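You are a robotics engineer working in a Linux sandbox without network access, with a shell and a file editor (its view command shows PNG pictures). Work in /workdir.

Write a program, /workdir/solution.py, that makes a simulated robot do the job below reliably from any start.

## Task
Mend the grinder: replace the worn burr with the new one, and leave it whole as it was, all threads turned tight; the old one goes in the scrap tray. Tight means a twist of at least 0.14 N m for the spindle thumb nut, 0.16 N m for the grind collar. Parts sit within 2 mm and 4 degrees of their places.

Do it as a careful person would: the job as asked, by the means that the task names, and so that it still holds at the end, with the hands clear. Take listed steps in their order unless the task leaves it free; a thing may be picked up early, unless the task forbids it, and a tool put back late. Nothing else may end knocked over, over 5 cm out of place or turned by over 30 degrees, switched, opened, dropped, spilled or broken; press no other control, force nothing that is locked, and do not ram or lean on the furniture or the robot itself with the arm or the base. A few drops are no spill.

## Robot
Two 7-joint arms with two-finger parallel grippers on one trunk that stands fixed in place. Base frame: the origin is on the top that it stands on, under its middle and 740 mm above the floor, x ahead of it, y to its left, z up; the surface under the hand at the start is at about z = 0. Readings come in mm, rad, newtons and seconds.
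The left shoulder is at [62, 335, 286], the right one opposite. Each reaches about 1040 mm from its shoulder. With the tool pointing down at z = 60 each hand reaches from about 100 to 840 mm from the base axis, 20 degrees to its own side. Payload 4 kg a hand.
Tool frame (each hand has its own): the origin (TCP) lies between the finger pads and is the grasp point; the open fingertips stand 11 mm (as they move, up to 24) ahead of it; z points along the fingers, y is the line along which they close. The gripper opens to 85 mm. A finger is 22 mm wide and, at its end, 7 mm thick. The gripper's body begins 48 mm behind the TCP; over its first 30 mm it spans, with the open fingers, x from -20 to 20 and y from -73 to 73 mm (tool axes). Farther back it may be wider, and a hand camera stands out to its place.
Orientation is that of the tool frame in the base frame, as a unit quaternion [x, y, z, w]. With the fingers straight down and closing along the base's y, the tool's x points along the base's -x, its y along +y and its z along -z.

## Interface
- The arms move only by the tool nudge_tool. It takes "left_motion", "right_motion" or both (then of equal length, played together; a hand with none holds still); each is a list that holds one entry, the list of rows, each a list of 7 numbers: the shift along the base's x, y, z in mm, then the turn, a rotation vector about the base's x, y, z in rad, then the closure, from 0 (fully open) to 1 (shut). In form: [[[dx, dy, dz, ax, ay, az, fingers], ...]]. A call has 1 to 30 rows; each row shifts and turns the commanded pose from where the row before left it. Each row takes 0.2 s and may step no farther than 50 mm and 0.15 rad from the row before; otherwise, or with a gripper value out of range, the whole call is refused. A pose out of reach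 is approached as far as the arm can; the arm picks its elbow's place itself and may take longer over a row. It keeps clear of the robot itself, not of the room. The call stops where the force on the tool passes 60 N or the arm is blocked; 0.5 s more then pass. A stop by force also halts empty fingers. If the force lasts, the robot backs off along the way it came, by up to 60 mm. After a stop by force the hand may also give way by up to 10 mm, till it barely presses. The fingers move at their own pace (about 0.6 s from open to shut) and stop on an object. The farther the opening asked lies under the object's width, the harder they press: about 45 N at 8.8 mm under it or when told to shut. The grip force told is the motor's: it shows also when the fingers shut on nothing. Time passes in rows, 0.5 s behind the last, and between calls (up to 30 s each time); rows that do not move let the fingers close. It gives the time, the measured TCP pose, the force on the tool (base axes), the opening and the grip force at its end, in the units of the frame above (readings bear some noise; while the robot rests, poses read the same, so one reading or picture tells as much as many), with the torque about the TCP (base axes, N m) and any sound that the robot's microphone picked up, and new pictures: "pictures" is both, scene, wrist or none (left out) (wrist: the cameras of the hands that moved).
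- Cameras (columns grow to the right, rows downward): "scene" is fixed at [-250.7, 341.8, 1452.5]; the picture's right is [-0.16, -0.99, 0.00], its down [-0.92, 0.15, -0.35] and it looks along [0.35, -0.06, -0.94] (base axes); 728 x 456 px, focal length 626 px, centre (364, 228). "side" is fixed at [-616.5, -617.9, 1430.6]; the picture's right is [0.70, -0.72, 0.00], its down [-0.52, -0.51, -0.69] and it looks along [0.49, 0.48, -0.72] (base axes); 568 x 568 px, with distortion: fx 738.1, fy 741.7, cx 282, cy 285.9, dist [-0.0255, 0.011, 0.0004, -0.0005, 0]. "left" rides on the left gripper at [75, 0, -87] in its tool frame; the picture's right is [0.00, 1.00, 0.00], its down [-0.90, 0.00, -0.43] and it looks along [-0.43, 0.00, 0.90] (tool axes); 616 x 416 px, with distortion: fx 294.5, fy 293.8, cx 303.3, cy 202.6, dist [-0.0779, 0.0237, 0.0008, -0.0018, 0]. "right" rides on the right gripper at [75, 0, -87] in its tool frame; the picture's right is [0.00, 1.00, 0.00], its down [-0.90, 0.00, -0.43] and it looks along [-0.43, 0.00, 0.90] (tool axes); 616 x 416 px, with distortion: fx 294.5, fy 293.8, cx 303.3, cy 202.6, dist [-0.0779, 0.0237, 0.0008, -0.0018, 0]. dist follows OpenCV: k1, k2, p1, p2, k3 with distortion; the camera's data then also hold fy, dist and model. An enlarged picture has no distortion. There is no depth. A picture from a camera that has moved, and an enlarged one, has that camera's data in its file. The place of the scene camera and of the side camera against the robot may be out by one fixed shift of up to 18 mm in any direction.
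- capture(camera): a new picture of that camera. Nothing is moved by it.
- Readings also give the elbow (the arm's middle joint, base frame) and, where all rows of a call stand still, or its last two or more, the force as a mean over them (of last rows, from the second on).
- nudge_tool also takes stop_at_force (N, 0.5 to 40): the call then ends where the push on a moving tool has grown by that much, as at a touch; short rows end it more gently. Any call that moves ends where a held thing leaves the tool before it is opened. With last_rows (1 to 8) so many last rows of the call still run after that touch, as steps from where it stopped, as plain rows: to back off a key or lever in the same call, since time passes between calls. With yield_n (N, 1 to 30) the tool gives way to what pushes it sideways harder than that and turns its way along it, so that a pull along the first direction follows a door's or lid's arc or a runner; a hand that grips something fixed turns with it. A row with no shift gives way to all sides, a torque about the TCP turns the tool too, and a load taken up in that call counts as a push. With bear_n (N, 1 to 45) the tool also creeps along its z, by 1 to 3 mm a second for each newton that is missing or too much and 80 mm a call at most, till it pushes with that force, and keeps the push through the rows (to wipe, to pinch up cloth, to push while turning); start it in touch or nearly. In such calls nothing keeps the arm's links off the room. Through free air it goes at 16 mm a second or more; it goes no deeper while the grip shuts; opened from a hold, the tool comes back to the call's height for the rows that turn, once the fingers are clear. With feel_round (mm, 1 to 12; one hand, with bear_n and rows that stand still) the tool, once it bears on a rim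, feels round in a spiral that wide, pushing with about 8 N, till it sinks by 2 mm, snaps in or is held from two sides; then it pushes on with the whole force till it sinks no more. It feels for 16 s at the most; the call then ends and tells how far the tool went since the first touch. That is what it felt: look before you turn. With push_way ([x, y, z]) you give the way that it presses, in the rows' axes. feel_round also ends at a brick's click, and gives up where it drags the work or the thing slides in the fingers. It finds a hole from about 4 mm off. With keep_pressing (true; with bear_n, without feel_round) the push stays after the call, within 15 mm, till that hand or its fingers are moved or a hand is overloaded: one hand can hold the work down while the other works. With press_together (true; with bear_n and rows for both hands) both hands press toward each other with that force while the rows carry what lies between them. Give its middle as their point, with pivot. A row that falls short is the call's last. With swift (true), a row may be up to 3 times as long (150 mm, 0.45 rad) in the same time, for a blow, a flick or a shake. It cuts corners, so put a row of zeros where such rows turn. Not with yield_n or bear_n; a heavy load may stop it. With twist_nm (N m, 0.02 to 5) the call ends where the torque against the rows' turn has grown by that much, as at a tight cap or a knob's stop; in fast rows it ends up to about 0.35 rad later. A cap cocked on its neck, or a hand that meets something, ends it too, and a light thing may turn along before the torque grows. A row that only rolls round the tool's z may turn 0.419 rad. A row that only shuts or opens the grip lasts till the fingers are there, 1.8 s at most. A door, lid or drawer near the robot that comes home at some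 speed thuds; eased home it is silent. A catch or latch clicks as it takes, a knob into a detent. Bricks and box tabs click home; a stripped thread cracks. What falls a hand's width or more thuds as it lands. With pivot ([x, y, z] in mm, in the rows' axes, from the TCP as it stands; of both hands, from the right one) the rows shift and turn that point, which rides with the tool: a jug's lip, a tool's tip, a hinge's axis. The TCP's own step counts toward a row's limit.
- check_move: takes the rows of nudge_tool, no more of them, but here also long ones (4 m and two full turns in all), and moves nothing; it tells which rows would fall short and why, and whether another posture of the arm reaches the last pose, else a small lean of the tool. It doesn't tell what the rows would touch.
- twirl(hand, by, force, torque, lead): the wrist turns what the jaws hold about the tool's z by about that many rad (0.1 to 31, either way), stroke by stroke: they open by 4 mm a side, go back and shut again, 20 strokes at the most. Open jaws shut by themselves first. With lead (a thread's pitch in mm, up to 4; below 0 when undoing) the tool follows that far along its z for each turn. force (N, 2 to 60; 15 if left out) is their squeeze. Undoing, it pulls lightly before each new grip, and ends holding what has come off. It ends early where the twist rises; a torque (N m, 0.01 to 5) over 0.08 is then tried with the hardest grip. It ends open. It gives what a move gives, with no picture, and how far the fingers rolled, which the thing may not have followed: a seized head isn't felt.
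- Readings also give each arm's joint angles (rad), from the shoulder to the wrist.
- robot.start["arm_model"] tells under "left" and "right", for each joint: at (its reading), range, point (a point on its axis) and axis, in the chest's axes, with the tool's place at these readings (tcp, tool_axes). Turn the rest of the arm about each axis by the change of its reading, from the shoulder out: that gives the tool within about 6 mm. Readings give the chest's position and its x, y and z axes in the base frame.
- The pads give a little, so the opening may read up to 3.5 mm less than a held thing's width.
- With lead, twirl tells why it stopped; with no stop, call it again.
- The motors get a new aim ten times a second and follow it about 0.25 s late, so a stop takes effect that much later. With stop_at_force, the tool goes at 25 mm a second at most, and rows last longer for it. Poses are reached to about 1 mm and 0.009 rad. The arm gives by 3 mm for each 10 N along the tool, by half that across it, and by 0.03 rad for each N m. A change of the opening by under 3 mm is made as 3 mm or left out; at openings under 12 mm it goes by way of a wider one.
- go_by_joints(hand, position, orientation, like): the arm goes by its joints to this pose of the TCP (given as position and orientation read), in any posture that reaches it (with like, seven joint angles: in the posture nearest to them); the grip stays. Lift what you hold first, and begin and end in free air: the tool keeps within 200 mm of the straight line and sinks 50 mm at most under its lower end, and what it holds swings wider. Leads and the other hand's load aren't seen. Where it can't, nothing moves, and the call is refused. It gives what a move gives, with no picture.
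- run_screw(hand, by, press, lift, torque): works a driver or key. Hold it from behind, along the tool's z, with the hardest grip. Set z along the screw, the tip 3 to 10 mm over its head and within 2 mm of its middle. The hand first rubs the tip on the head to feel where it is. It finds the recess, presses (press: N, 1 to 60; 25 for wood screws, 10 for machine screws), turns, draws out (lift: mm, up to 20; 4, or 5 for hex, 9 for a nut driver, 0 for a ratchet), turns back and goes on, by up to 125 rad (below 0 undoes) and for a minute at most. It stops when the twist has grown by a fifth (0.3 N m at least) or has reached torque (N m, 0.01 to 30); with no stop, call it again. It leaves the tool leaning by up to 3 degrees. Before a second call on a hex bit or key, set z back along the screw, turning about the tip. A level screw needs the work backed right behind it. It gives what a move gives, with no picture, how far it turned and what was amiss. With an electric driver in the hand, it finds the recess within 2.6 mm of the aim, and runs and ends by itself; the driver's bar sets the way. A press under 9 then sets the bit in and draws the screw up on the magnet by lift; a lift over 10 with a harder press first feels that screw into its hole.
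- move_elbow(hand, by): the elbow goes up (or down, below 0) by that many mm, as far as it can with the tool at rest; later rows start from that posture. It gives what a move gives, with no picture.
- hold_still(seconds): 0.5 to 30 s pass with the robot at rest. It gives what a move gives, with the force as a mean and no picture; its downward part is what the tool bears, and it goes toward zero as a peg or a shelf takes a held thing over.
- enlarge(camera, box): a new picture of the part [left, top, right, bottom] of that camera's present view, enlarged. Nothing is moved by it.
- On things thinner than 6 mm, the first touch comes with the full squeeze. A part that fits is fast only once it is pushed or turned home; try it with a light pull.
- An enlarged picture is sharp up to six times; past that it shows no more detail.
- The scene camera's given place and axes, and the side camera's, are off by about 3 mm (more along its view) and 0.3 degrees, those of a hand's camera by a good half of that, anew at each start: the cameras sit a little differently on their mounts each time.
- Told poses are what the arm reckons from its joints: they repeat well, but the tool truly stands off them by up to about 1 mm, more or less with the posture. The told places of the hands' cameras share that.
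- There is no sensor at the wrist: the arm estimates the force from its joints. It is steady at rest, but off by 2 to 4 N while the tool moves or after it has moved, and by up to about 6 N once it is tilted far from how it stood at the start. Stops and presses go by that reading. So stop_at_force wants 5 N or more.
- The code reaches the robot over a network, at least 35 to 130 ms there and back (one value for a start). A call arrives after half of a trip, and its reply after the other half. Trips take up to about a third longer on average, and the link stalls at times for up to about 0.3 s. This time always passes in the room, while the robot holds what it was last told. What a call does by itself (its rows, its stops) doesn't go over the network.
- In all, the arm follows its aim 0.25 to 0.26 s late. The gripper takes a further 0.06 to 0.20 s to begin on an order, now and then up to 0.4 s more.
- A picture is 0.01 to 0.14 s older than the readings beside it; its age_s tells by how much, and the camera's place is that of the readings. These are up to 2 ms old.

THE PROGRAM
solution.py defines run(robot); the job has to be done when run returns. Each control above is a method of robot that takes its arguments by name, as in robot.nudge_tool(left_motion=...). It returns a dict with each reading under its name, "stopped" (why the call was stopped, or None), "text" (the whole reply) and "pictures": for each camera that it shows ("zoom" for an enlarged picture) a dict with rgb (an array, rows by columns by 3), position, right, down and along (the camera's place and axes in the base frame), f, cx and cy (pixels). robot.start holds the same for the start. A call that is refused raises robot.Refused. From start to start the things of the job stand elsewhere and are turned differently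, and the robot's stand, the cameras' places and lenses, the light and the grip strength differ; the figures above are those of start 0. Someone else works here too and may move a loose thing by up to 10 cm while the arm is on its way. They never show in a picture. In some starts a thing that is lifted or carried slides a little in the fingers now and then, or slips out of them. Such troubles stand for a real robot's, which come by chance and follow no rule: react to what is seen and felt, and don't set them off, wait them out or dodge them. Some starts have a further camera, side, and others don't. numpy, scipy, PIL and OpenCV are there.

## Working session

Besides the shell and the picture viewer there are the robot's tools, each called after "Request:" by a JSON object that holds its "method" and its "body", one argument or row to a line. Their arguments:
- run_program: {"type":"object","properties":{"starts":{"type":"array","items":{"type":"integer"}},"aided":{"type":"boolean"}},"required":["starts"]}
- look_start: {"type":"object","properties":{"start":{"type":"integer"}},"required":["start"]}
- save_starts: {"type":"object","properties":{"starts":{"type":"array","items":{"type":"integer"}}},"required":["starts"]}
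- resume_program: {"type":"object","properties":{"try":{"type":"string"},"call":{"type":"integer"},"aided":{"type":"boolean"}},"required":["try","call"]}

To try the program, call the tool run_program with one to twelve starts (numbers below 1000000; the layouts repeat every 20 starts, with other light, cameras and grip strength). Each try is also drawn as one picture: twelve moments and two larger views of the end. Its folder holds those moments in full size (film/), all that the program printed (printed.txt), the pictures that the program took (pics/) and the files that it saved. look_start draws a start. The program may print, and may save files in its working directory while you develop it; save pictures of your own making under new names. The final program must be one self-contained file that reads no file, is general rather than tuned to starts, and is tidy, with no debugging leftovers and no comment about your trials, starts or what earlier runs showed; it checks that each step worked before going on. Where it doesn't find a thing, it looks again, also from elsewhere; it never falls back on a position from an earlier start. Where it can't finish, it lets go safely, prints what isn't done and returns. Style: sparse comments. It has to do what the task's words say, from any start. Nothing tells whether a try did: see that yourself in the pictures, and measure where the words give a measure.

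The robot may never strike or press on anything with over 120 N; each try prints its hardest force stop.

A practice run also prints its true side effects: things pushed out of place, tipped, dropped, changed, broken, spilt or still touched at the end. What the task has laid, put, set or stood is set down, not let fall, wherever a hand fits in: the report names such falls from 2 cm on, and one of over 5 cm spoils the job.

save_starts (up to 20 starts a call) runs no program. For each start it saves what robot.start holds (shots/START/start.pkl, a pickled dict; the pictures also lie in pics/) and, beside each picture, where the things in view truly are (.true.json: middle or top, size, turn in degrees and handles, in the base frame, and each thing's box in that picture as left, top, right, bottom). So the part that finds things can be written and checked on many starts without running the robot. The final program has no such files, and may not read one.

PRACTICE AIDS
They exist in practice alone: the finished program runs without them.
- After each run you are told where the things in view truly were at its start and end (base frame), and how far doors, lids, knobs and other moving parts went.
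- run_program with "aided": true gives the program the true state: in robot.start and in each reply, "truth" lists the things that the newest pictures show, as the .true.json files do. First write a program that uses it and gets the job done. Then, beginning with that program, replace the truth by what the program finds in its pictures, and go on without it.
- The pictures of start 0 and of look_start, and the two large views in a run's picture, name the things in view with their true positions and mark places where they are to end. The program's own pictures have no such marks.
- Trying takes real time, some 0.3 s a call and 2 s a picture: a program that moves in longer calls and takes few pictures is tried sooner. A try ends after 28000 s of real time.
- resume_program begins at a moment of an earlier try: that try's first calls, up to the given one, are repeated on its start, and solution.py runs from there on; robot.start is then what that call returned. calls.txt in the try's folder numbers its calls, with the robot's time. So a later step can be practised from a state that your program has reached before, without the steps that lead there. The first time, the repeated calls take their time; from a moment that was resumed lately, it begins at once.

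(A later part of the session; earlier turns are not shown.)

```bash
cd /workdir; grep -h "twists\|tighten\|STEP\|in_hand\|Setback\|camera \[" runs/018_start44/printed.txt | cut -c1-200; grep -h "twists\|tighten\|in_hand\|Setback\|camera \[" runs/018_start51/printed.txt runs/018_start42/printed.txt| cut -c1-200
```

```text
STEP 0 find the grinder call 0 t 0 cpu 0.4
  camera [ 1.74 -0.59  0.  ] axis [342.86  28.16]
STEP 1 take off the lid call 16 t 24.9 cpu 2.6
STEP 2 take off the hopper call 33 t 44.1 cpu 3.3
STEP 3 take off the collar call 53 t 69.6 cpu 4.1
STEP 4 take off the ring call 104 t 149.4 cpu 5.3
STEP 5 take off the nut call 123 t 172.4 cpu 6.5
STEP 6 take off the worn burr call 203 t 309.5 cpu 7.7
STEP 7 fit the new burr call 224 t 335.3 cpu 8.7
  < in_hand (new burr) = [1.79 0.15 4.5 ]
  < in_hand (new burr) = [ 1.6  -0.17  4.5 ]
STEP 8 fit the nut call 247 t 361.5 cpu 10.6
  < in_hand (nut) = [ 0.37 -0.06 12.  ]
  < in_hand (nut) = [ 0.17 -0.45 12.  ]
  < twists (8) = (0.08 -0.04 -0.19 0.03 -0.05 0.05 0.03 0.02)
  < twists (3) = (-0.04 -0.03 -0.05)
  < twists (3) = (0.09 0.05 0.00)
  < twists (3) = (0.03 0.02 0.04)
  < twists (3) = (0.08 -0.09 0.01)
  < twists (3) = (0.00 0.02 0.01)
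  < twists (3) = (-0.04 -0.02 0.01)
  < twists (3) = (-0.03 -0.01 -0.05)
  < twists (3) = (0.12 0.08 -0.17)
  < tighten (nut 179.27) = False
  < twists (8) = (0.00 -0.04 -0.07 0.02 0.04 0.02 -0.04 0.02)
  < twists (3) = (0.34 0.18 0.14)
  < twists (3) = (0.10 0.33 0.18)
  < twists (3) = (0.03 0.12 0.03)
  < twists (3) = (0.03 -0.04 -0.06)
  < twists (3) = (-0.19 0.07 0.26)
  < twists (3) = (0.32 0.49 0.39)
  < twists (3) = (0.43 0.29 0.21)
  < tighten (nut 175.82) = True
STEP 9 fit the ring call 385 t 540.3 cpu 12.4
  < in_hand (ring) = [0.49 0.07 4.  ]
  < in_hand (ring) = [ 0.82 -0.22  4.  ]
STEP 10 fit the collar call 407 t 566.3 cpu 13.8
  < in_hand (collar) = [ 1.35 -0.08 -9.  ]
  < in_hand (collar) = [ 1.21 -0.37 -9.  ]
  < twists (8) = (0.12 -0.02 -0.03 0.02 0.08 -0.04 -0.01 -0.05)
  < twists (3) = (0.25 0.03 0.11)
  < twists (3) = (-0.06 -0.11 0.60)
  < twists (3) = (0.46 0.54 0.89)
  < tighten (collar 148.03) = True
STEP 11 fit the hopper call 474 t 664.8 cpu 15.5
  < in_hand (hopper) = [ 3.05  0.02 -7.  ]
  < in_hand (hopper) = [ 2.    0.55 -7.  ]
Setback: the hopper slid in the fingers
  < in_hand (hopper) = [ 1.84  0.09 -7.  ]
  < in_hand (hopper) = [ 2.27 -0.13 -7.  ]
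STEP 12 fit the lid call 521 t 716.9 cpu 18.4
  < in_hand (lid) = [ 1.09  0.25 25.5 ]
  < in_hand (lid) = [ 0.66 -0.01 25.5 ]
  camera [1.18 1.25 0.  ] axis [ 550.19 -102.88]
  < in_hand (new burr) = [-0.05  0.16  4.5 ]
  < in_hand (new burr) = [0.6  0.06 4.5 ]
  < in_hand (nut) = [-0.02 -0.07 12.  ]
  < in_hand (nut) = [ 0.41 -0.23 12.  ]
  < twists (8) = (0.01 -0.02 -0.19 -0.15 0.07 -0.09 -0.12 -0.06)
  < twists (3) = (0.20 0.24 0.30)
  < twists (3) = (0.26 0.28 0.14)
  < tighten (nut 175.34) = True
Setback: the fingers missed the ring
  < in_hand (ring) = [ 0.92 -0.35  4.  ]
  < in_hand (ring) = [ 1.83 -0.51  3.99]
Setback: the ring slid in the fingers
  < in_hand (ring) = [ 1.41 -0.22  4.  ]
  < in_hand (ring) = [ 1.43 -0.26  4.  ]
  < in_hand (collar) = [ 1.27 -0.06 -9.  ]
  < in_hand (collar) = [ 0.76  0.07 -9.  ]
  < twists (8) = (-0.10 -0.03 -0.01 -0.01 -0.18 -0.14 -0.13 -0.16)
  < twists (3) = (0.18 0.30 0.13)
  < twists (3) = (0.86 0.64 0.68)
  < tighten (collar 148.20) = True
  < in_hand (hopper) = [ 0.58  0.04 -7.  ]
  < in_hand (hopper) = [ 1.38 -0.21 -7.  ]
Setback: the hopper slid in the fingers
  < in_hand (hopper) = [ 0.61  0.09 -7.  ]
  < in_hand (hopper) = [ 0.67 -0.13 -7.  ]
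Setback: the right arm was stopped: stopped in row 4 (right hand): the arm was blocked (upper arm on something outside); the commanded pose is now the measured one
Setback: the right arm was stopped: stopped in row 3 (right hand): the arm was blocked (upper arm on something outside); the commanded pose is now the measured one
Setback: the right arm was stopped: stopped in row 3 (right hand): the arm was blocked (upper arm on something outside); the commanded pose is now the measured one
  camera [0.89 0.67 0.  ] axis [327.81 124.  ]
Setback: the scrap tray is not to be seen
  < in_hand (new burr) = [0.31 0.08 4.5 ]
  < in_hand (new burr) = [ 0.07 -0.25  4.5 ]
  < in_hand (nut) = [-0.61 -0.14 12.  ]
  < in_hand (nut) = [-0.16 -0.31 12.  ]
  < twists (8) = (0.04 -0.02 0.05 0.02 0.00 -0.09 -0.01 -0.04)
  < twists (3) = (0.24 0.24 0.13)
  < twists (3) = (0.18 0.26 0.10)
  < twists (3) = (0.06 0.07 0.08)
  < twists (3) = (-0.06 0.00 -0.08)
  < twists (3) = (-0.10 0.03 0.19)
  < twists (3) = (0.24 0.35 0.35)
  < twists (3) = (0.40 0.43 0.46)
  < tighten (nut 175) = True
Setback: the ring is not to be found
Setback: the ring is not to be found
Setback: the ring is not to be found
```

```bash
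cd /workdir; grep -n -B22 -A14 "missed the ring" runs/018_start51/printed.txt | cut -c1-200; grep -n "TRUTH ring" runs/018_start42/printed.txt | tail -3;  grep -n "STEP" runs/018_start42/printed.txt; grep -il "sound\|crack\|thud\|click" runs/018*/printed.txt; grep -n -A30 "STEP 6" runs/018_start42/printed.txt | grep -n "tray\|Setback"; grep -h "camera \[" runs/018*/printed.txt
```

```text
528-    #333 t500.6 r n2 d[-40.4 -19.2  -0.1] a-0.04 o34  -> [509.0, -122.7, 234.6] w 33.6 g 0.0 F [0.3, -0.3, 0.0] Mz -0.08 q7 0.012 
529-    #334 t500.6 enlarge {'camera': 'right', 'box': [238, 79, 370, 168]}
530-  < find_face (nut [ 550.52 -102.79  163.  ] 12) = ([ 550.23 -103.01  163.03] [0. 0. 1.] 1.00)
531-  < measure (nut [ 550.52 -102.79  148.  ] 0) = ([ 550.23 -103.01  148.  ] 148.03)
532-STEP 9 fit the ring call 334 t 500.6 cpu 12.0
533-  > pick_up (ring)
534-    #335 t502.0 r n1 d[0. 0. 0.] a0.00 o64  -> [509.2, -122.7, 234.5] w 64.8 g 0.0 F [0.5, 0.2, -0.1] Mz -0.03 q7 0.003 
535-    #336 check every row is in reach
536-  < choose_roll (ring [356.2  44.2   0. ] [ 0.    0.   -0.32  0.32 -0.64  0.64 -0.96  0.96 -1.28  1.28 -1.6   1.6  - = 0.00
537-    #337 t504.2 r n7 d[-181.1  130.8    0. ] a0.47 o64  -> [328.6, 8.8, 235.0] w 64.8 g 0.0 F [1.1, -1.0, -1.2] Mz -0.04 q7 -0.065 
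538-    #338 t505.8 r n5 d[   0.    -0.  -135.9] a-0.00 o64  -> [328.2, 8.4, 98.4] w 64.8 g 0.0 F [0.5, 1.8, 0.4] Mz 0.06 q7 -0.115 
539-        TRUTH ring [358.0, 44.0, 14.0] 0 -158.0
540-    #339 t505.8 enlarge {'camera': 'right', 'box': [175, 37, 432, 210]}
541-        TRUTH ring [361.0, 44.0, 14.0] 0 -158.0
542-  < find_face (ring [356.2  44.2  27. ] 22) = ([358.1   42.98  21.56] [0. 0. 1.] 1.00)
543-  < measure (ring [356.2  44.2   0. ] 0.00) = ([358.58  43.82   0.  ] -5.44)
544-  > grasp (ring 0.00)
545-    #340 t507.2 r n3 d[30.  35.2  0. ] a-0.01 o64  -> [358.3, 44.3, 99.2] w 64.8 g 0.1 F [0.9, -0.4, 0.2] Mz -0.09 q7 -0.113 
546-        TRUTH ring [448.0, 52.0, 14.0] 0 -158.0
547-    #341 t508.1 r n2 d[  0.   -0.1 -42. ] a0.00 o64  -> [358.6, 43.3, 56.0] w 64.8 g 0.0 F [-1.1, 0.7, -1.2] Mz -0.06 q7 -0.126 
548-    #342 t509.9 r n6 d[  0.    0.  -25.8] a0.00 o64 {'stop_at_force': 9} -> [358.5, 43.7, 30.7] w 64.8 g 0.1 F [-0.5, 0.9, -0.6] Mz -0.01 q7 -0.134 
549-    #343 t511.0 r n1 d[0. 0. 0.] a0.00 o33  -> [358.5, 43.6, 30.7] w 32.8 g 0.1 F [-0.5, 0.9, -0.6] Mz -0.01 q7 -0.134 
550:Setback: the fingers missed the ring
551-    #344 t511.9 r n1 d[0. 0. 0.] a0.00 o47  -> [358.5, 43.7, 30.6] w 46.7 g 0.0 F [-0.5, 0.9, -0.5] Mz -0.02 q7 -0.134 
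552-    #345 t513.1 r n3 d[ 0.  -0.  49.6] a-0.00 o47  -> [358.3, 43.4, 80.6] w 46.7 g 0.0 F [-0.7, 0.8, -1.2] Mz 0.01 q7 -0.119 
553-  > pick_up (ring)
554-    #346 t514.2 r n1 d[0. 0. 0.] a0.00 o64  -> [358.3, 43.5, 80.4] w 64.8 g 0.0 F [-0.7, 0.7, -0.6] Mz 0.0 q7 -0.119 
555-    #347 check every row is in reach
556-  < choose_roll (ring [358.58  43.82   0.  ] [ 0.    0.   -0.32  0.32 -0.64  0.64 -0.96  0.96 -1.28  1.28 -1.6   1.6 = 0.00
557-    #348 t515.5 r n2 d[ 0.   0.  18.4] a-0.00 o64  -> [358.1, 43.6, 99.4] w 64.8 g 0.1 F [-0.7, 0.1, -1.5] Mz -0.15 q7 -0.113 
558-    #349 t516.4 r n2 d[-27.6 -35.3  -0.1] a0.00 o64  -> [330.5, 8.1, 98.9] w 64.8 g 0.0 F [-0.3, 0.9, -0.5] Mz -0.13 q7 -0.12 
559-    #350 t516.4 enlarge {'camera': 'right', 'box': [176, 38, 431, 211]}
560-  < find_face (ring [358.58  43.82  27.  ] 22) = ([358.58  43.82  27.  ] [0. 0. 1.] 0.00)
561-  < measure (ring [358.58  43.82   0.  ] 0.00) = None
562-  > hover ([358.58  43.82   0.  ])
563-    #351 t518.4 r n5 d[  0.   0. 141.] a-0.00 o64  -> [330.3, 8.8, 240.9] w 64.8 g 0.2 F [1.1, 0.3, -0.1] Mz -0.07 q7 -0.07 
564-    #352 t519.5 r n3 d[27.8 35.4 -0.1] a0.00 o64  -> [359.0, 44.2, 240.0] w 64.8 g 0.0 F [-1.7, 0.0, -1.2] Mz -0.07 q7 -0.075 
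589:        TRUTH ring [245.0, 252.0, 14.0] 0 -72.0
591:        TRUTH ring [250.0, 251.0, 14.0] 0 -72.0
595:        TRUTH ring [319.0, 233.0, 14.0] 0 -72.0
7:STEP 0 find the grinder call 0 t 0 cpu 0.5
35:STEP 1 take off the lid call 16 t 24.2 cpu 2.4
67:STEP 2 take off the hopper call 33 t 44.3 cpu 3.1
107:STEP 3 take off the collar call 53 t 69.9 cpu 3.9
180:STEP 4 take off the ring call 104 t 152.0 cpu 5.1
218:STEP 5 take off the nut call 123 t 175.0 cpu 6.2
323:STEP 6 take off the worn burr call 203 t 311.3 cpu 7.4
388:STEP 7 fit the new burr call 234 t 349.2 cpu 9.1
439:STEP 8 fit the nut call 259 t 376.1 cpu 11.3
582:STEP 9 fit the ring call 363 t 535.4 cpu 13.0
25:347-  < tray () = ([ 416. -598.] [0. 1.])
  camera [ 2.56 -0.26  0.  ] axis [210.94 174.21]
  camera [ 0.61 -0.68  0.  ] axis [233.31 204.03]
  camera [0.89 0.67 0.  ] axis [327.81 124.  ]
  camera [-0.63  0.38  0.  ] axis [267.05 246.77]
  camera [ 1.74 -0.59  0.  ] axis [342.86  28.16]
  camera [1.46 1.61 0.  ] axis [371.76 184.96]
  camera [-0.53  1.19  0.  ] axis [274.83  60.53]
  camera [ 2.01 -1.79  0.  ] axis [282.07  65.73]
  camera [ 2.37 -1.07  0.  ] axis [347.49 180.55]
  camera [1.18 1.25 0.  ] axis [ 550.19 -102.88]
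  camera [1.15 0.13 0.  ] axis [143.84  83.96]
```

View /workdir/runs/018_start44/film.png

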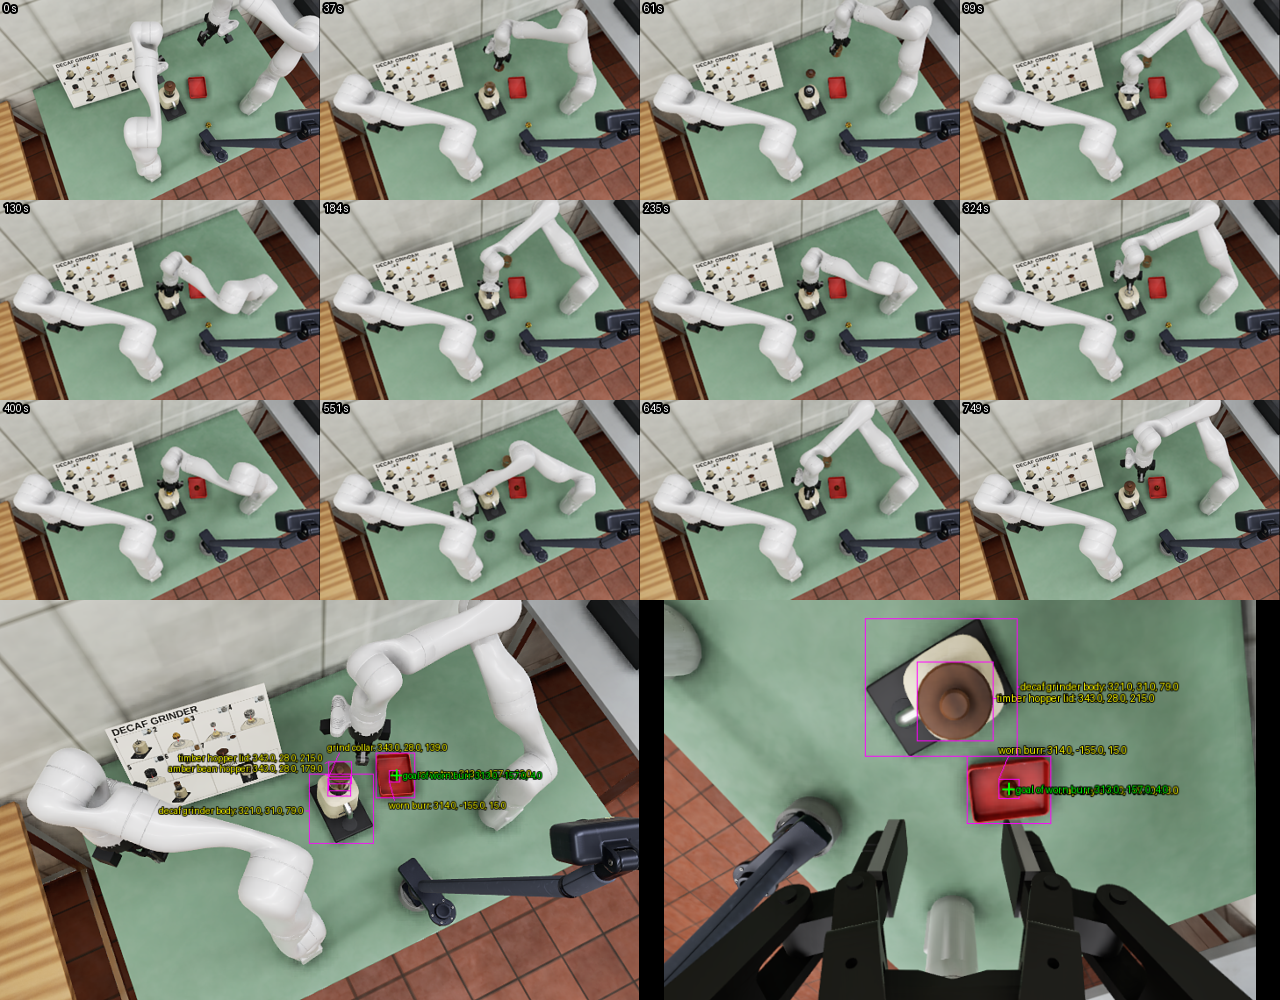

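```bash
cd /workdir && wc -l src/*.py dev/*.py && cat src/a_vision.py
```

```text
  242 src/a_vision.py
  157 src/b_hand.py
  427 src/c_job.py
   16 dev/build.py
    3 dev/cfg.py
   13 dev/layouts.py
   79 dev/lib.py
   14 dev/mont.py
   90 dev/shim.py
   18 dev/t_coarse.py
   35 dev/t_fine.py
   34 dev/t_map.py
   14 dev/t_outline.py
   14 dev/util.py
  119 dev/vis0.py
 1275 total
"""Replace the worn burr of a coffee grinder. Lengths are in mm, angles in rad."""
from dataclasses import dataclass
from functools import cached_property

import cv2
import numpy as np
from scipy import ndimage
from scipy.optimize import least_squares
from scipy.spatial.transform import Rotation

UP = np.array([0.0, 0.0, 1.0])
CELL = 4.0
GRID = np.stack(np.mgrid[-400:1000:CELL, -900:900:CELL], -1)


@dataclass(eq=False)
class Part:
    """A round part; heights count from its foot."""

    name: str
    seat: float  # height of the foot in the whole grinder
    height: float
    radius: float
    face: float  # height of the face by which it is located
    circles: tuple  # radius and height over that face
    width: float  # between the fingers
    grip: float  # height of the TCP
    opening: float
    entry: float  # how deep it goes in or over what lies below
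    pitch: float = 0.0
    tight: float = 0.0
    foot: np.ndarray = None
    fitted: bool = True
    home: np.ndarray = None
    heading: float = 0.0


def grinder_parts():
    burr = dict(seat=126, height=22, radius=16, face=22, circles=((9.5, 0), (4.75, 0), (16, -13)),
                width=32, grip=26.5, opening=46, entry=32)
    return [
        Part("lid", 201, 28, 29.5, 13.5, ((27.7, 0), (29.3, -1.5)), 22, 39, 44, 6),
        Part("hopper", 151, 56, 29, 56, ((29, 0), (26, 0)), 58, 49, 80, 6),
        Part("collar", 121, 36, 29.6, 36, ((29.2, -0.3), (18.9, -0.5)), 59.2, 27, 76, 25, 1.5, 0.16),
        Part("ring", 123, 27, 23.4, 27, ((22.9, -0.5), (13.9, -0.3)), 46.8, 31, 64, 40),
        Part("nut", 148, 15, 10.4, 15, ((10.05, 0), (4.3, 0)), 20, 27, 34, 3, 1.25, 0.14),
        Part("worn burr", **burr),
        Part("new burr", **burr, fitted=False),
    ]


class Setback(Exception):
    """A step went wrong."""


def unit(v):
    return v / np.linalg.norm(v, axis=-1, keepdims=True)


def at_height(point, z):
    return np.array([point[0], point[1], z], float)


def apart(a, b):
    return np.linalg.norm(np.asarray(a)[..., :2] - np.asarray(b)[..., :2], axis=-1)


def plane_axes(normal):
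    a = unit(np.cross([0.0, 1.0, 0.0] if abs(normal[1]) < 0.9 else UP, normal))
    return a, np.cross(normal, a)


def sample(image, pixels):
    return ndimage.map_coordinates(image, [pixels[..., 1], pixels[..., 0]], order=1)


def band_mean(plan, inner, outer):
    n = int(outer / CELL)
    r = np.hypot(*np.mgrid[-n:n + 1, -n:n + 1]) * CELL
    kernel = ((r >= inner) & (r <= outer)).astype(np.float32)
    return cv2.filter2D(plan, -1, kernel / kernel.sum())


class View:
    """A picture with its camera."""

    def __init__(self, picture, shift=0.0):
        self.rgb = np.array(picture["rgb"], np.float32)
        self.origin = np.array(picture["position"], float) + shift
        self.axes = np.array([picture["right"], picture["down"], picture["along"]], float)
        self.f = np.array([picture["f"], picture.get("fy", picture["f"])], float)
        self.c = np.array([picture["cx"], picture["cy"]], float) - 0.5
        self.dist = np.array(picture.get("dist", np.zeros(5)), float)

    def project(self, points):
        d = (points - self.origin) @ self.axes.T
        x, y = (np.clip(d[..., i] / np.maximum(d[..., 2], 1e-3), -2, 2) for i in (0, 1))
        k1, k2, p1, p2, k3 = self.dist
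        r2 = x * x + y * y
        k = 1 + r2 * (k1 + r2 * (k2 + r2 * k3))
        bent = [x * k + 2 * p1 * x * y + p2 * (r2 + 2 * x * x),
                y * k + p1 * (r2 + 2 * y * y) + 2 * p2 * x * y]
        return np.stack(bent, -1) * self.f + self.c

    def rays(self, pixels):
        if not len(pixels):
            return np.zeros((0, 3))
        xy = cv2.undistortPoints(((pixels - self.c) / self.f)[:, None], np.eye(3), self.dist)[:, 0]
        return np.c_[xy, np.ones(len(xy))] @ self.axes

    def hit(self, rays, point, normal=UP):
        return self.origin + rays * ((point - self.origin) @ normal / (rays @ normal))[:, None]

    def plan(self, mask, z=0.0):
        """The mask as it falls on the grid at this height."""
        points = np.dstack([GRID, np.full(GRID.shape[:2], z)])
        return sample(mask.astype(np.float32), self.project(points))

    @cached_property
    def colours(self):
        """Masks by hue, judged against the green of the table."""
        light = np.log(cv2.GaussianBlur(self.rgb, (0, 0), 0.7) + 4)
        red, blue = light[..., 0] - light[..., 1], light[..., 2] - light[..., 1]
        green = (red < -0.06) & (blue < -0.04)
        if green.any():
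            red, blue = red - np.median(red[green]), blue - np.median(blue[green])
        return {
            "table": green & (np.abs(red) < 0.15) & (np.abs(blue) < 0.15),
            "timber": (red > 0.42) & (red < 0.95) & (blue > -0.42) & (blue < 0.12),
            "gold": (red > 0.2) & (blue < -0.38),
            "red": (red > 0.85) & (blue > -0.25),
        }

    @cached_property
    def edges(self):
        """Rays through edge points, and through points a pixel along their edges."""
        image = cv2.GaussianBlur(np.sqrt(self.rgb + 8), (0, 0), 1.0 if self.dist.any() else 1.5)
        gx, gy = (cv2.Sobel(image, cv2.CV_32F, i, 1 - i) / 8 for i in (1, 0))
        a, b = (gx * gx - gy * gy).sum(2), 2 * (gx * gy).sum(2)
        size = np.sqrt(((gx * gx + gy * gy).sum(2) + np.hypot(a, b)) / 2)
        v, u = np.nonzero(size > max(4 * np.percentile(size, 30), 0.06))
        angle = np.arctan2(b[v, u], a[v, u]) / 2
        across = np.c_[np.cos(angle), np.sin(angle)]
        pixels, middle = np.c_[u, v].astype(float), size[v, u]
        low, high = (sample(size, pixels + s * across) for s in (-1, 1))
        crest = (middle > low) & (middle >= high)
        offset = 0.5 * (low - high) / np.minimum(low + high - 2 * middle, -1e-9)
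        pixels = (pixels + across * offset[:, None])[crest]
        return self.rays(pixels), self.rays(pixels + across[crest, ::-1] * [-1, 1])

    def blobs(self, colour, z, radius):
        """Likely middles of round patches of a colour that have table around them."""
        plan = self.plan(self.colours[colour], z)
        table = band_mean(self.plan(self.colours["table"], z), 1.5 * radius, 3.5 * radius)
        score = band_mean(plan, 0, 0.9 * radius) - 2 * band_mean(plan, 1.5 * radius, 2.2 * radius)
        score *= np.minimum(table / 0.4, 1)
        score = cv2.GaussianBlur(score, (0, 0), 1)
        peaks = (score == ndimage.maximum_filter(score, 13)) & (score > 0.15)
        return list(zip(GRID[peaks], score[peaks]))

    def tray(self):
        """Middle, long axis and half sides of the red tray, if it shows whole."""
        plan = (self.plan(self.colours["red"], 22) > 0.5).astype(np.uint8)
        table = band_mean(self.plan(self.colours["table"], 22), 90, 130)
        for outline in cv2.findContours(plan, cv2.RETR_EXTERNAL, cv2.CHAIN_APPROX_NONE)[0]:
            corners = GRID[0, 0] + CELL * cv2.boxPoints(cv2.minAreaRect(outline))[:, ::-1]
            short, long = sorted(np.diff(corners[:3], axis=0), key=np.linalg.norm)
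            sides = np.linalg.norm([long, short], axis=1) + CELL
            middle = corners.mean(0)
            if np.abs(sides - TRAY_SIDES).max() < 14 and table[tuple(cell_of(middle))] > 0.2:
                return middle, unit(long)
        return None

    def circle_peaks(self, part, centre, reach, normal=UP):
        """Likely centres of the part's face near a point."""
        basis = np.array(plane_axes(normal))
        cell = max(0.4, 0.6 * np.linalg.norm(centre - self.origin) / self.f[0])
        half, n = int((reach + part.radius) / cell) + 5, int(part.radius / cell) + 4
        i, j = np.mgrid[-n:n + 1, -n:n + 1] * cell
        score = 0
        for radius, rise in part.circles:
            level = centre + (self.origin - centre) * rise / ((self.origin - centre) @ normal)
            first, second = ((self.hit(r, level, normal) - level) @ basis.T for r in self.edges)
            cells, step = np.rint(first / cell).astype(int) + half, second - first
            inside = ((cells >= 0) & (cells <= 2 * half)).all(1)
            ring = np.exp(-0.5 * ((np.hypot(i, j) - radius) / (1.4 * cell)) ** 2) / (2 * np.pi * radius)
            angle = 2 * np.arctan2(step[:, 0], -step[:, 1])
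            shift = (level - centre - rise * normal) @ basis.T / cell
            for wave in (np.cos, np.sin):
                votes = np.zeros((2 * half + 1,) * 2, np.float32)
                np.add.at(votes, tuple(cells[inside].T), (np.linalg.norm(step, axis=1) * wave(angle))[inside])
                votes = cv2.filter2D(votes, -1, ring * wave(2 * np.arctan2(j, i)), borderType=cv2.BORDER_CONSTANT)
                score = score + ndimage.shift(votes, shift, order=1) / len(part.circles)
        offsets = np.stack(np.mgrid[-half:half + 1, -half:half + 1], -1) * cell
        peaks = (score == ndimage.maximum_filter(score, 9)) & (score > 0.1) & (apart(offsets, [0, 0]) <= reach)
        return centre + offsets[peaks][np.argsort(-score[peaks])[:3]] @ basis

    def fit_face(self, part, centre, normal=UP, hinge=None):
        """Centre and normal of the face, with its distance from its size, and the share of it seen."""
        radii, rises = np.array(part.circles, float).T
        a, b = plane_axes(normal)
        fine = max(0.45, np.linalg.norm(centre - self.origin) / self.f[0])
        near = np.linalg.norm(self.hit(self.edges[0], centre, normal) - centre, axis=1) < 2 * part.radius
        first, second = (rays[near] for rays in self.edges)

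        def pose(x):
            c = centre + x[0] * a + x[1] * b
            c = c + (self.origin - c) * x[2] / ((self.origin - c) @ normal)
            return c, normal if hinge is None else Rotation.from_rotvec(hinge * x[3] / 30).apply(normal)

        def spokes(x, rays, rise):
            c, n = pose(x)
            middles = c + np.reshape(rise, (-1, 1)) * n
            return self.hit(rays, middles, n) - middles

        def misfit(x, rays, which):
            return np.r_[np.linalg.norm(spokes(x, rays, rises[which]), axis=1) - radii[which], 0.05 * x[2:]]

        x = np.zeros(4)
        for window in fine * np.array([3, 2.2, 1.6, 1.2, 1.2]):
            gaps = np.abs([np.linalg.norm(spokes(x, first, h), axis=1) - r for r, h in part.circles])
            which = gaps.argmin(0)
            d = spokes(x, first, rises[which])
            along = unit(spokes(x, second, rises[which]) - d)
            use = (gaps.min(0) < window) & (np.abs((unit(d) * along).sum(1)) < 0.65)
            if use.sum() < 15:
                return centre, normal, 0.0
            x = least_squares(misfit, x, args=(first[use], which[use]), loss="cauchy", f_scale=window / 2).x
        sector = (np.arctan2(d @ b, d @ a) / np.pi * 18 % 36).astype(int)
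        return *pose(x), len(set(zip(which[use], sector[use]))) / 36 / len(radii)

    def find_face(self, part, centre, reach, normal=UP, hinge=None):
        fits = [self.fit_face(part, c, normal, hinge) for c in self.circle_peaks(part, centre, reach, normal)]
        return max(fits, key=lambda fit: fit[2], default=(centre, normal, 0.0))


TRAY_SIDES = np.array([130.0, 100.0])


def cell_of(points):
    cells = np.rint((np.asarray(points)[..., :2] - GRID[0, 0]) / CELL).astype(int)
    return np.moveaxis(np.clip(cells, 0, np.array(GRID.shape[:2]) - 1), -1, 0)
```

```bash
cd /workdir && cat src/b_hand.py
```

```text
OUTWARD = Rotation.from_matrix(np.diag([1.0, -1.0, -1.0]))


class Hand:
    """One arm. A stance is: bearing and reach from the shoulder, height, roll, lean about x and y.

    At roll 0 the hand's camera points away from the shoulder.
    """

    def __init__(self, robot, name):
        self.robot, self.name = robot, name
        self.shoulder = np.array(robot.start["arm_model"][name]["point"][1][:2])
        self.opening = 85.0
        self.held = None
        self.held_width = 0.0
        self.camera_error = np.zeros(3)
        self.read(robot.start)
        self.aim, self.aim_turn = self.at, self.turn
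        self.lens = View(robot.start["pictures"][name])
        self.lens.origin = self.to_tool(self.lens.origin)
        self.lens.axes = self.turn.inv().apply(self.lens.axes)

    def read(self, reply):
        self.at, self.force, self.moment, self.joints = (
            np.array(reply[f"{self.name}_{key}"]) for key in ("position", "contact_force", "moment", "joint angles"))
        self.turn = Rotation.from_quat(reply[self.name + "_orientation"])
        self.width = reply[self.name + "_width"]

    def to_tool(self, point):
        return self.turn.inv().apply(point - self.at)

    def bearing(self, point):
        return np.arctan2(point[1] - self.shoulder[1], point[0] - self.shoulder[0])

    def stance(self, point, turn, near_roll=0.0):
        x, _, z = turn.as_matrix().T
        lean = np.cross(-UP, z)
        lean *= np.arccos(np.clip(-z[2], -1, 1)) / max(np.linalg.norm(lean), 1e-9)
        x = Rotation.from_rotvec(-lean).apply(x)
        roll = np.arctan2(x[1], x[0]) - self.bearing(point)
        roll = (roll - near_roll + np.pi) % (2 * np.pi) - np.pi + near_roll
        return np.array([self.bearing(point), apart(point, self.shoulder), point[2], roll, *lean[:2]])

    def now(self):
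        return self.stance(self.aim, self.aim_turn, self.joints[6] * (1 if self.name == "right" else -1))

    def pose(self, stance):
        bearing, reach, z, roll, *lean = stance
        point = at_height(self.shoulder + reach * np.array([np.cos(bearing), np.sin(bearing)]), z)
        return point, Rotation.from_rotvec([*lean, 0]) * Rotation.from_rotvec((bearing + roll) * UP) * OUTWARD

    def over(self, point, roll, offset=(0, 0, 0)):
        """The upright stance that has the point at this offset in the tool's axes."""
        turn = Rotation.from_rotvec((self.bearing(point) + roll) * UP) * OUTWARD
        return self.stance(point - turn.apply(offset), turn)

    def rows_through(self, stances):
        poses = [(self.aim, self.aim_turn)] + [self.pose(s) for s in stances]
        return [[*(q - p), *(s * r.inv()).as_rotvec()] for (p, r), (q, s) in zip(poses, poses[1:])]

    def motion(self, rows):
        return {self.name + "_motion": [[[*map(float, row), 1 - self.opening / 85] for row in rows]]}

    def play(self, rows, **stops):
        """Runs the rows; tells whether one of the stops ended them."""
        for first in range(0, len(rows), 30):
            batch = np.array(rows[first:first + 30], float)
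            reply = self.robot.nudge_tool(**self.motion(batch), **stops)
            self.read(reply)
            if reply["stopped"]:
                self.aim = at_height(self.aim, self.at[2]) if "stop_at_force" in stops else self.at
                self.aim_turn = self.aim_turn if "stop_at_force" in stops else self.turn
            else:
                for row in batch:
                    self.aim, self.aim_turn = self.aim + row[:3], Rotation.from_rotvec(row[3:]) * self.aim_turn
            if self.held and self.width < self.held_width - 5:
                part, self.held = self.held, None
                part.foot, part.fitted = at_height(self.at, 0), False
                raise Setback(f"the {part.name} slipped out of the fingers")
            if reply["stopped"]:
                if not stops:
                    raise Setback(f"the {self.name} arm was stopped: {reply['stopped']}")
                return True
        return False

    def go(self, stance):
        """Moves through free air, easing in and out."""
        start = self.now()
        steps = np.array(self.rows_through(np.linspace(start, stance, 9)[1:]))
        length, angle = (8 * np.linalg.norm(half, axis=1).max() for half in (steps[:, :3], steps[:, 3:]))
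        count = max(length / (30 if self.held else 45), angle / 0.14)
        if count < 0.003:
            return
        shares = np.ones(1) if count < 0.4 else np.r_[0.4, np.ones(int(count)), 0.6]
        self.play(self.rows_through(start + np.outer(np.cumsum(shares) / shares.sum(), stance - start)))
        if np.linalg.norm(self.at - self.aim) > 4:
            raise Setback(f"the {self.name} arm falls short")
        # Each move ends a little off its aim by chance; only the lasting part of that is taken over.
        self.aim = self.aim + 0.15 * (self.at - self.aim)
        self.aim_turn = Rotation.from_rotvec(0.15 * (self.turn * self.aim_turn.inv()).as_rotvec()) * self.aim_turn

    def rise(self, z):
        stance = self.now()
        if z > stance[2] + 1:
            stance[2] = z
            self.go(stance)

    def feel_to(self, z, force, step=3.0):
        """Moves straight up or down to a height; tells whether it met something."""
        count = max(1, int(np.ceil(abs(z - self.aim[2]) / step)))
        return self.play([[0, 0, (z - self.aim[2]) / count, 0, 0, 0]] * count, stop_at_force=force)

    def rolling(self, angle, shift=0.0, step=0.39):
        count = max(1, int(np.ceil(abs(angle) / step)))
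        return [[0, 0, shift / count, 0, 0, angle / count]] * count

    def reaches(self, stances):
        return "every row is in reach" in self.robot.check_move(**self.motion(self.rows_through(stances)))["text"]

    def open(self, opening):
        self.held = None
        if opening != self.opening:
            self.opening = opening
            self.play([[0] * 6])

    def grip(self, part):
        self.open(max(part.width - 14, 0))
        if abs(self.width - part.width) > 4.5:
            raise Setback(f"the fingers missed the {part.name}")
        self.held, self.held_width = part, self.width

    def view(self):
        reply = self.robot.capture(camera=self.name)
        return View(reply["pictures"][self.name], -self.turn.apply(self.camera_error))

    def close_up(self, point, radius):
        point = self.to_tool(point)
        size = np.array(self.lens.rgb.shape[1::-1])
        half = size / 2 * np.clip(2 * radius * self.lens.f[1] / np.linalg.norm(point - self.lens.origin) / size[1], 1 / 6, 1)
        middle = np.clip(self.lens.project(point), half, size - half)
        reply = self.robot.enlarge(camera=self.name, box=[int(v) for v in (*(middle - half), *(middle + half))])
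        return View(reply["pictures"]["zoom"], -self.turn.apply(self.camera_error))

    def underside(self, opening, part=None):
        """Points, in the tool's axes, that outline the hand and its load toward the table."""
        half = opening / 2
        tip = np.sqrt(57**2 - (half - 5.3) ** 2) - 32.2
        boxes = [((-11, 11), (half, half + 9), tip), ((-14, 14), (half, half + 20), -12),
                 ((-20, 20), (0, min(half + 42, 73)), -42), ((40, 95), (0, 16), -70), ((30, 85), (0, 48), -135)]
        discs = [(38, -78), (48, -140)] + ([(part.radius, part.grip)] if part else [])
        points = [(x, side * y, z) for xs, ys, z in boxes for side in (-1, 1)
                  for x in np.linspace(*xs, 5) for y in np.linspace(*ys, 6)]
        points += [(r * share * np.cos(a), r * share * np.sin(a), z) for r, z in discs
                   for share in (0.5, 1) for a in np.linspace(0, 2 * np.pi, 24)]
        return np.array(points)
```

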